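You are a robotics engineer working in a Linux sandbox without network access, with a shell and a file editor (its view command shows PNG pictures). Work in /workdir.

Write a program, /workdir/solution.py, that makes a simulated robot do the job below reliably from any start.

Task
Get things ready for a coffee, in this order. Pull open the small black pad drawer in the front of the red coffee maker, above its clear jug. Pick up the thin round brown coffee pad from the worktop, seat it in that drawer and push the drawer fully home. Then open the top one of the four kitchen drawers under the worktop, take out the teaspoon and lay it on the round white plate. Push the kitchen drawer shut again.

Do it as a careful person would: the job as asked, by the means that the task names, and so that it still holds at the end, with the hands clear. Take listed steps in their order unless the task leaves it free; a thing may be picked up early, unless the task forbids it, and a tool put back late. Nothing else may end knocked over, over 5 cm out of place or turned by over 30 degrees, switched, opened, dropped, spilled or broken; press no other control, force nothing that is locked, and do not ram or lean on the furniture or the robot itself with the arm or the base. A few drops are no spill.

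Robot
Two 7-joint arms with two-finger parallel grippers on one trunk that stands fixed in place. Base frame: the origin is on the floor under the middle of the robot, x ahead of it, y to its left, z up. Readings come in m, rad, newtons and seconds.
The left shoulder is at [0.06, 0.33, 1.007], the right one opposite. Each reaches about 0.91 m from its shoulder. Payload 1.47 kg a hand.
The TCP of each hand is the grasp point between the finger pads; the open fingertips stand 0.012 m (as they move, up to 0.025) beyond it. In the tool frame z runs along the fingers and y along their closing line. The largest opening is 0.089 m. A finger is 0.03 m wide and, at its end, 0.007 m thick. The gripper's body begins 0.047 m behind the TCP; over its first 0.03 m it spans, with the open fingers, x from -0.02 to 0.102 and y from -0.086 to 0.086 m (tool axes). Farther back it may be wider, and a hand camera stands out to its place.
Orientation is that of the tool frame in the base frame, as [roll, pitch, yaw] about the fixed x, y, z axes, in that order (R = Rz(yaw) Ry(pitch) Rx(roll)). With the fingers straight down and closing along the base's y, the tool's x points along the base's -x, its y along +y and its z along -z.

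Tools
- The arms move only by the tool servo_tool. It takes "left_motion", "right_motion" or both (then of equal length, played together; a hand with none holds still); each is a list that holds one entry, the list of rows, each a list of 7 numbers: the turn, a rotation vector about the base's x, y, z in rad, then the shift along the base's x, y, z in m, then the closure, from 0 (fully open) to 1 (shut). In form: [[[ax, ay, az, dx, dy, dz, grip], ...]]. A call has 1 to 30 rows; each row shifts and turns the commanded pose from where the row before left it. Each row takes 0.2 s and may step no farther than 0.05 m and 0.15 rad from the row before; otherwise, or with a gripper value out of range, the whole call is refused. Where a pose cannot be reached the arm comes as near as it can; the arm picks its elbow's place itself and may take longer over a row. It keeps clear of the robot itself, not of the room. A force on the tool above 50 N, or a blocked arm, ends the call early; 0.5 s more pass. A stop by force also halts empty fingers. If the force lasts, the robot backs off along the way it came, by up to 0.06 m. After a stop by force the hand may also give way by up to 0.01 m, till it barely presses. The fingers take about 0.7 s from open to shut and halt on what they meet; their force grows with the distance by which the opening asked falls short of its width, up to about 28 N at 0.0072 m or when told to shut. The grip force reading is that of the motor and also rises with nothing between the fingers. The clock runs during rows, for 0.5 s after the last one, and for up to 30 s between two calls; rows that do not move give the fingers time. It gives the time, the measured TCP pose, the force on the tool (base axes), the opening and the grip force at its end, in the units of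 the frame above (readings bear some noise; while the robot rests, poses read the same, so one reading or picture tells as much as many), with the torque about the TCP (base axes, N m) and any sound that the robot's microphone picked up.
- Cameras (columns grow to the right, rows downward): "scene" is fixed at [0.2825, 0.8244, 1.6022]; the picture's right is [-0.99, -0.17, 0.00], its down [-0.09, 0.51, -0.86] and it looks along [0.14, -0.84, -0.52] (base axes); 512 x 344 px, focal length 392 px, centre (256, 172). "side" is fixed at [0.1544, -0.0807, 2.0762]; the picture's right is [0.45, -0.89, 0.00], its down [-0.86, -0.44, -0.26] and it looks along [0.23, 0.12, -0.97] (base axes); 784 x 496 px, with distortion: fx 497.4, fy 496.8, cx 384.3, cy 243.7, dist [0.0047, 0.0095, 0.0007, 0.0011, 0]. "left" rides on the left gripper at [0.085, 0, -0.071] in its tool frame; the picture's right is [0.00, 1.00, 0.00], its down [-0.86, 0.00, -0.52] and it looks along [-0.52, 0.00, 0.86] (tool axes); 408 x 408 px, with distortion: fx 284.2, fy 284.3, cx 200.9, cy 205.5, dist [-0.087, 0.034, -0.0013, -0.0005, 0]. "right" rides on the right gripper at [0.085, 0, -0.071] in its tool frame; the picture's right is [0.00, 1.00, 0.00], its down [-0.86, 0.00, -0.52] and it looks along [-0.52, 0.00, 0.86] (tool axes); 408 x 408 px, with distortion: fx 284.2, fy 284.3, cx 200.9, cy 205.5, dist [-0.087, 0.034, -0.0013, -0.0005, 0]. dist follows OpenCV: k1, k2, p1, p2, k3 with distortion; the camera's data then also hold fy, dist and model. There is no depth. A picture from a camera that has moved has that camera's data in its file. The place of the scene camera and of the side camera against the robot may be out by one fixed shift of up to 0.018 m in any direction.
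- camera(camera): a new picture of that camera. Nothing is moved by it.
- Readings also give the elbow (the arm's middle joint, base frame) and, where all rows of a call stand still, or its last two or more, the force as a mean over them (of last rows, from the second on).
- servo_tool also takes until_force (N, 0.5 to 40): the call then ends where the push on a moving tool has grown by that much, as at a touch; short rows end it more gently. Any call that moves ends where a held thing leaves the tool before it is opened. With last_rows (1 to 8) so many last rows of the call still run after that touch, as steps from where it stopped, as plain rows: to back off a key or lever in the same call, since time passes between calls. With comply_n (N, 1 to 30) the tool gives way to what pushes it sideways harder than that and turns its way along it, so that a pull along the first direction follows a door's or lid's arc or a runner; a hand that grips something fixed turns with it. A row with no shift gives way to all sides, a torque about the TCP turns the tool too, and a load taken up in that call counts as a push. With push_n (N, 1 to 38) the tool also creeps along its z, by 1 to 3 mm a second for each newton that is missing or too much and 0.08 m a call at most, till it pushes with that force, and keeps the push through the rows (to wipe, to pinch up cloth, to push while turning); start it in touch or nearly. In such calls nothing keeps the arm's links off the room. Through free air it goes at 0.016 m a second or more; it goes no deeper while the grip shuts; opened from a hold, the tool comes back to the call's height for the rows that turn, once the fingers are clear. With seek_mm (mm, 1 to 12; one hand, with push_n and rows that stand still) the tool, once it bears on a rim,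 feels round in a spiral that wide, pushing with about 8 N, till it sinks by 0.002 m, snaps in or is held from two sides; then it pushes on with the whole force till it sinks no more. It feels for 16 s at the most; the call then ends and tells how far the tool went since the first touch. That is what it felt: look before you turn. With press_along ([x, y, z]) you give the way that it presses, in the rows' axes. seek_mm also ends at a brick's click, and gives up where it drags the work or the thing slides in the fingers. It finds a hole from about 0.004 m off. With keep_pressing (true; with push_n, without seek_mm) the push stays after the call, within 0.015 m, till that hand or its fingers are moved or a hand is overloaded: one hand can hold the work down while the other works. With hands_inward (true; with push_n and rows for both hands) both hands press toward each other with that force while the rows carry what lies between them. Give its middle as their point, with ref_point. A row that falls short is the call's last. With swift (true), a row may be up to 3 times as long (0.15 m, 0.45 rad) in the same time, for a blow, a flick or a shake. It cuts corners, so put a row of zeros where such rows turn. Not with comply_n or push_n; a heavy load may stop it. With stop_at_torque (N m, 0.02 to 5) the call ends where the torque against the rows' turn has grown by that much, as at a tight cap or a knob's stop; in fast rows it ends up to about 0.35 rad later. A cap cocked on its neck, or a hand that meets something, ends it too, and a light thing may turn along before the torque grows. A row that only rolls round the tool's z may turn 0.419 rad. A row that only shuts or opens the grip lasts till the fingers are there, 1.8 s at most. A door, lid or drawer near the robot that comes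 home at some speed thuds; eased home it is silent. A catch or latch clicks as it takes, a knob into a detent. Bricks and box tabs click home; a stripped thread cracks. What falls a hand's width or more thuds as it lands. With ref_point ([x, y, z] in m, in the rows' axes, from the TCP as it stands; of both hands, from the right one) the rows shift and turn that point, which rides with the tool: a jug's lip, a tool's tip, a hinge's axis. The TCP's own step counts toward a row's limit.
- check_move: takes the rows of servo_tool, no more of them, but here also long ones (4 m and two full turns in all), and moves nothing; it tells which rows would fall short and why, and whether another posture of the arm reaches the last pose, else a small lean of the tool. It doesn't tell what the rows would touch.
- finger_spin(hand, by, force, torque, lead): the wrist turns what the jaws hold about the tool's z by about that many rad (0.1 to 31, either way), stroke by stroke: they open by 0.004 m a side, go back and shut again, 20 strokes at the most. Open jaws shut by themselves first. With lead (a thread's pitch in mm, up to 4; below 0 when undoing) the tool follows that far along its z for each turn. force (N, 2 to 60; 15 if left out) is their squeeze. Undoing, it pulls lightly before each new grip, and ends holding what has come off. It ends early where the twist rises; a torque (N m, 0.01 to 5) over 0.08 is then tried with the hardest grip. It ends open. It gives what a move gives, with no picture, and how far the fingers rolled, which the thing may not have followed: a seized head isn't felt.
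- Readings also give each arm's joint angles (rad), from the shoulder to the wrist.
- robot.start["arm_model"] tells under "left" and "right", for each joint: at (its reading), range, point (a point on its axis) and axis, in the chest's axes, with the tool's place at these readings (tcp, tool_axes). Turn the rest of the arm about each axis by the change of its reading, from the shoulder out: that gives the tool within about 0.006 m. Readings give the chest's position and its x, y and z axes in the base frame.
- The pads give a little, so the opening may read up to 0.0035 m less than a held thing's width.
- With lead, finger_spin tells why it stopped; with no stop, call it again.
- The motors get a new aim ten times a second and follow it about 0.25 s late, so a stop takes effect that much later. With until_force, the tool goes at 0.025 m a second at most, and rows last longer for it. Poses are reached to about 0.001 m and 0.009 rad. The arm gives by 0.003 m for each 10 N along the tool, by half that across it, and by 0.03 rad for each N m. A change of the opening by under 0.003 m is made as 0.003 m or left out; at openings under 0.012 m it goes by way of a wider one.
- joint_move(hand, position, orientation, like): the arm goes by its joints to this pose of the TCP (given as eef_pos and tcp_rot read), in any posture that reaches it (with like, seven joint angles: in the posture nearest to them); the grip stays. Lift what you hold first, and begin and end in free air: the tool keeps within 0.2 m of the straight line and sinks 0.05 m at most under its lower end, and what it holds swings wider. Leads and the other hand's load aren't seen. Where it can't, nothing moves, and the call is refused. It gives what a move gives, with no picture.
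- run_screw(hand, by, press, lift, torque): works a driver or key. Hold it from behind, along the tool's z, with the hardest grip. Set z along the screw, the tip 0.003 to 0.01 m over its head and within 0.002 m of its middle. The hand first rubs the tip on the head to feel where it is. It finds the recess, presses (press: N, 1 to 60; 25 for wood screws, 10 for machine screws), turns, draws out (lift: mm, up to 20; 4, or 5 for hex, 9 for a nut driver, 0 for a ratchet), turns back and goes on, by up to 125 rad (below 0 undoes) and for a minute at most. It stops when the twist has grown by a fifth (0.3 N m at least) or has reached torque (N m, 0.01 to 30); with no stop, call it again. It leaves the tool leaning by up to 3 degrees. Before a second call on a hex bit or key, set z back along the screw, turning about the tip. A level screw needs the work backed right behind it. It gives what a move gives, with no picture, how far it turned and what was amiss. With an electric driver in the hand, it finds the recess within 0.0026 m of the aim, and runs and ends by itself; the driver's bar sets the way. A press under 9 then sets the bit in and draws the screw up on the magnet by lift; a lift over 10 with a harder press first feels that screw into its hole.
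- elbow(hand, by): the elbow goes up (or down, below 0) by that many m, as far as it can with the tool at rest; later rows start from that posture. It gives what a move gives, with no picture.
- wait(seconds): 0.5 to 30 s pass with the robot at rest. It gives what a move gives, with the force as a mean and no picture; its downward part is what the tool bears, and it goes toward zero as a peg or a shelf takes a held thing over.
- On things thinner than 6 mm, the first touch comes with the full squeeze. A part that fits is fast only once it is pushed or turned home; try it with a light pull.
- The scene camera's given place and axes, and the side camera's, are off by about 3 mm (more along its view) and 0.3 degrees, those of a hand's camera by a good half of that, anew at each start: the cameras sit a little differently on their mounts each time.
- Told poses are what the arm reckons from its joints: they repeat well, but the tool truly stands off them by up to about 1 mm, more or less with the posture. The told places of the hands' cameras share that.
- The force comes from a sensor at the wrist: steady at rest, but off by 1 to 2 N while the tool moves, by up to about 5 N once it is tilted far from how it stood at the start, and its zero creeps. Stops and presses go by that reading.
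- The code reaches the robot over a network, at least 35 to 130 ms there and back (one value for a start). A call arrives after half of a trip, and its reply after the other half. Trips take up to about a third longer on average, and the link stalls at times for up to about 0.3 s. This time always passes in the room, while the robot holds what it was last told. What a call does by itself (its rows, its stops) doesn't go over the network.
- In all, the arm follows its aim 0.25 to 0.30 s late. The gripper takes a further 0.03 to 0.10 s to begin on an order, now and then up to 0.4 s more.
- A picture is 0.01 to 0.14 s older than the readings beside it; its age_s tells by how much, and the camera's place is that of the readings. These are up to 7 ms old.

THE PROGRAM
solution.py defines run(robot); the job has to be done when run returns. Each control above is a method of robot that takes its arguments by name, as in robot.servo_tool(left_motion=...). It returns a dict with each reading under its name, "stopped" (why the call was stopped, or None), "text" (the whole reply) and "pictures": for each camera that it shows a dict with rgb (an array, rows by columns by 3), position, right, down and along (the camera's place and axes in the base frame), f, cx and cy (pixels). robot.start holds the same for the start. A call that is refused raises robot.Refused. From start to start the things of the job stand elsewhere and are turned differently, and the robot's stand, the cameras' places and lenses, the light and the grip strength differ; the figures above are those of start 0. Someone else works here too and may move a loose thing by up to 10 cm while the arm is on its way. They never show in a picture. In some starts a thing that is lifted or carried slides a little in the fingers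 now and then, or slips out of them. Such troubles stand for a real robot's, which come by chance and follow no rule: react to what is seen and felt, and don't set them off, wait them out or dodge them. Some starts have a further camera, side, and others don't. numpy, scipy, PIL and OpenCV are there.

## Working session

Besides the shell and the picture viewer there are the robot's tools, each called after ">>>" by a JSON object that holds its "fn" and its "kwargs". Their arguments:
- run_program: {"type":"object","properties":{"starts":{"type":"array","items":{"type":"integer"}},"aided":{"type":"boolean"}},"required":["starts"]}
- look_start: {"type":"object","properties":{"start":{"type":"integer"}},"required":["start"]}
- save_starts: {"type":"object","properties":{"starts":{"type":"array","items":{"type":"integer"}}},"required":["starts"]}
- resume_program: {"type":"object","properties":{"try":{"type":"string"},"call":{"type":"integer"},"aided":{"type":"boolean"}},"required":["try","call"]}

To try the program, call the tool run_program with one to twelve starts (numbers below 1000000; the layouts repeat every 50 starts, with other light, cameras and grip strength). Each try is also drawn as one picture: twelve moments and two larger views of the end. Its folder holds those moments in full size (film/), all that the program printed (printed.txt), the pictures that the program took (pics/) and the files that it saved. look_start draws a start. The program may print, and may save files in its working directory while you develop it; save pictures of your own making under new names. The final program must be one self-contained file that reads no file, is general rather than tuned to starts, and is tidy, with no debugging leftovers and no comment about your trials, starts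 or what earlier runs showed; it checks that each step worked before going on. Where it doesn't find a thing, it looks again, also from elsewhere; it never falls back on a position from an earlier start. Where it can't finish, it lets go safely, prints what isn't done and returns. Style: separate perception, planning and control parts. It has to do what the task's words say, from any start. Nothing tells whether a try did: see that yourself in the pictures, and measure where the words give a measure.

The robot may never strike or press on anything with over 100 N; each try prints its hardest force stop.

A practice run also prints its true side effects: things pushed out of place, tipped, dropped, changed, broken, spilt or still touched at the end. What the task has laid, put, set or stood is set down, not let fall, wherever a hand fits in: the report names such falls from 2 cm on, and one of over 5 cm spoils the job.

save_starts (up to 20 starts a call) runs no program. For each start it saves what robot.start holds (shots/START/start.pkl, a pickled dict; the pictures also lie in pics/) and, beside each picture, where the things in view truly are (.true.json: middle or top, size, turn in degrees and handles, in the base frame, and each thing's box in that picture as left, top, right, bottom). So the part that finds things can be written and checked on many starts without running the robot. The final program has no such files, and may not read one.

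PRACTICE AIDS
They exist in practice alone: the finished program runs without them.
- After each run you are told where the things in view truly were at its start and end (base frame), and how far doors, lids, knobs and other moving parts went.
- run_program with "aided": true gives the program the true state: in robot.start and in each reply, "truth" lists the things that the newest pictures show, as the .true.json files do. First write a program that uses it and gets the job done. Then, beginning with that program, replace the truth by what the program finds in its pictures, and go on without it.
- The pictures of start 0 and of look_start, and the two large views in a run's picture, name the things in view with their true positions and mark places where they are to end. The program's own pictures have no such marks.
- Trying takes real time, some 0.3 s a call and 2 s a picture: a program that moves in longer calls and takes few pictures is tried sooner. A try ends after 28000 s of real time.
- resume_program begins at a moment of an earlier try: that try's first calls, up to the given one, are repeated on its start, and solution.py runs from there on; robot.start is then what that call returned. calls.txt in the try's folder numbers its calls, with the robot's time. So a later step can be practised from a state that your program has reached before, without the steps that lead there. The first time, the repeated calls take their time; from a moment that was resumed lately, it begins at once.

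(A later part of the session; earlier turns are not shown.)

View /workdir/runs/069_start35482/film.png

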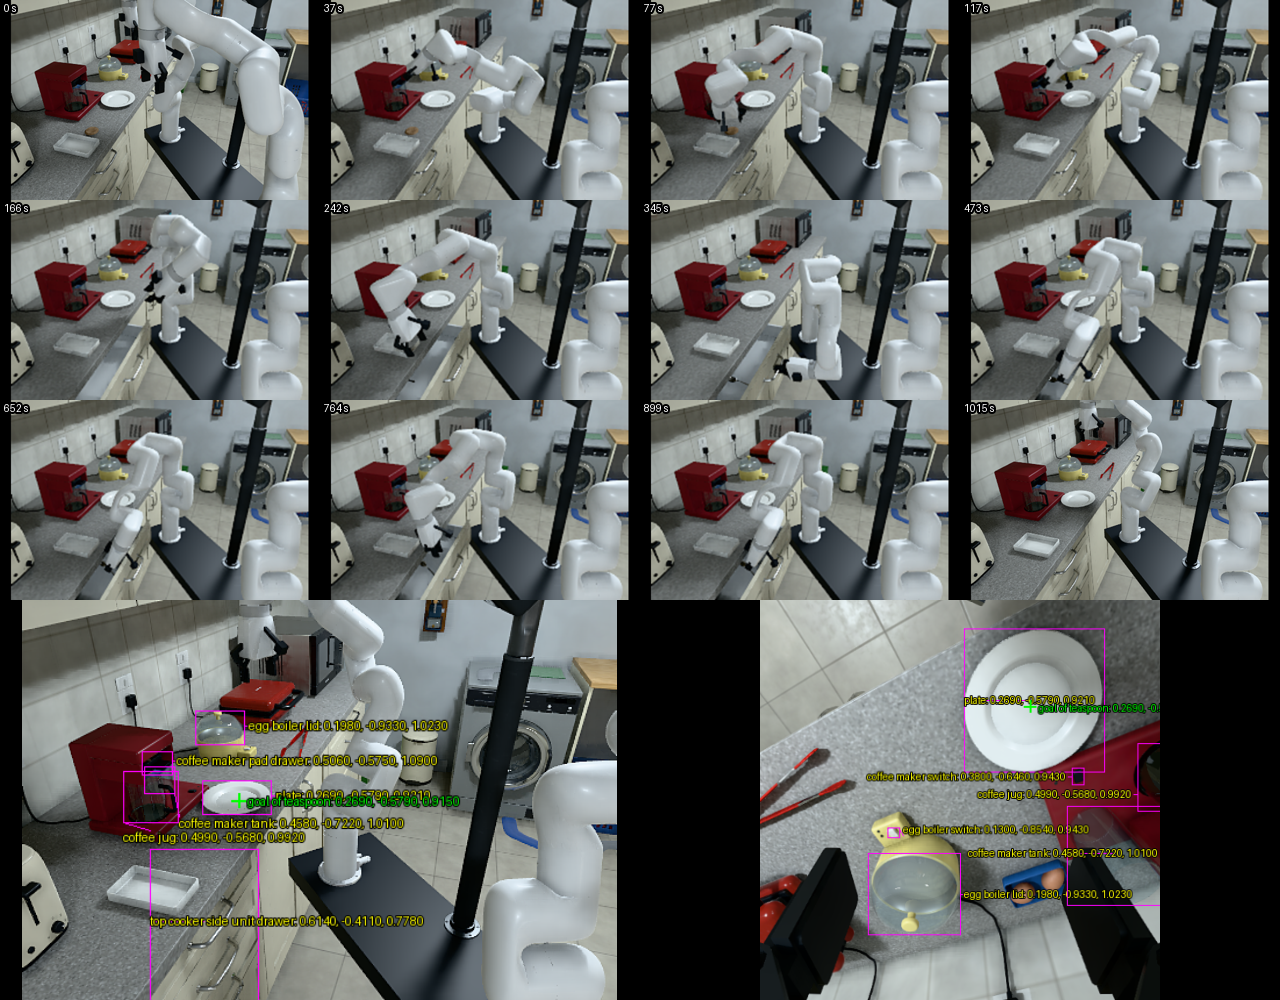

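View /workdir/runs/069_start184357/film.png

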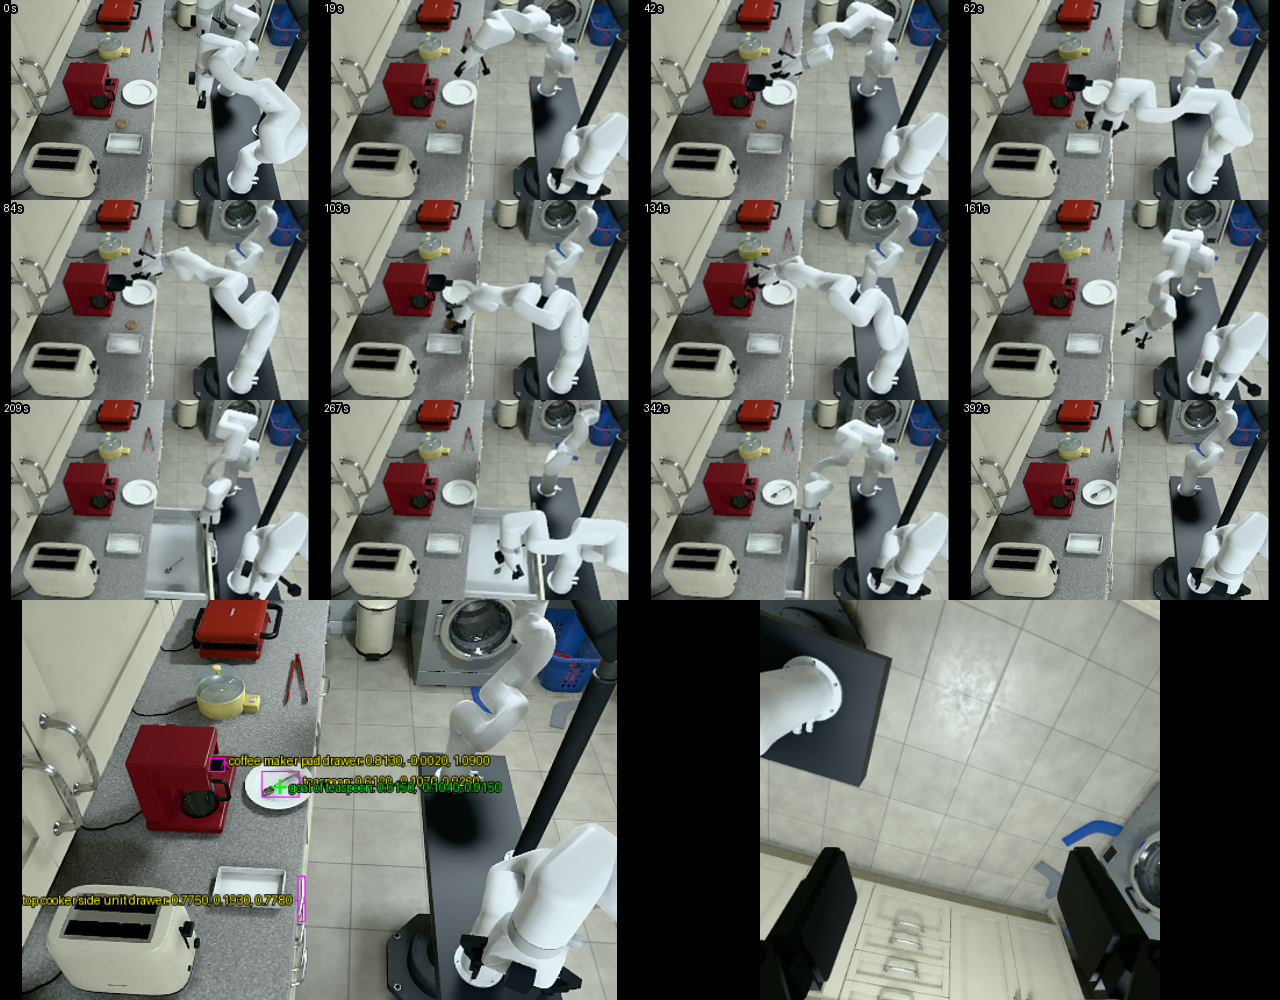

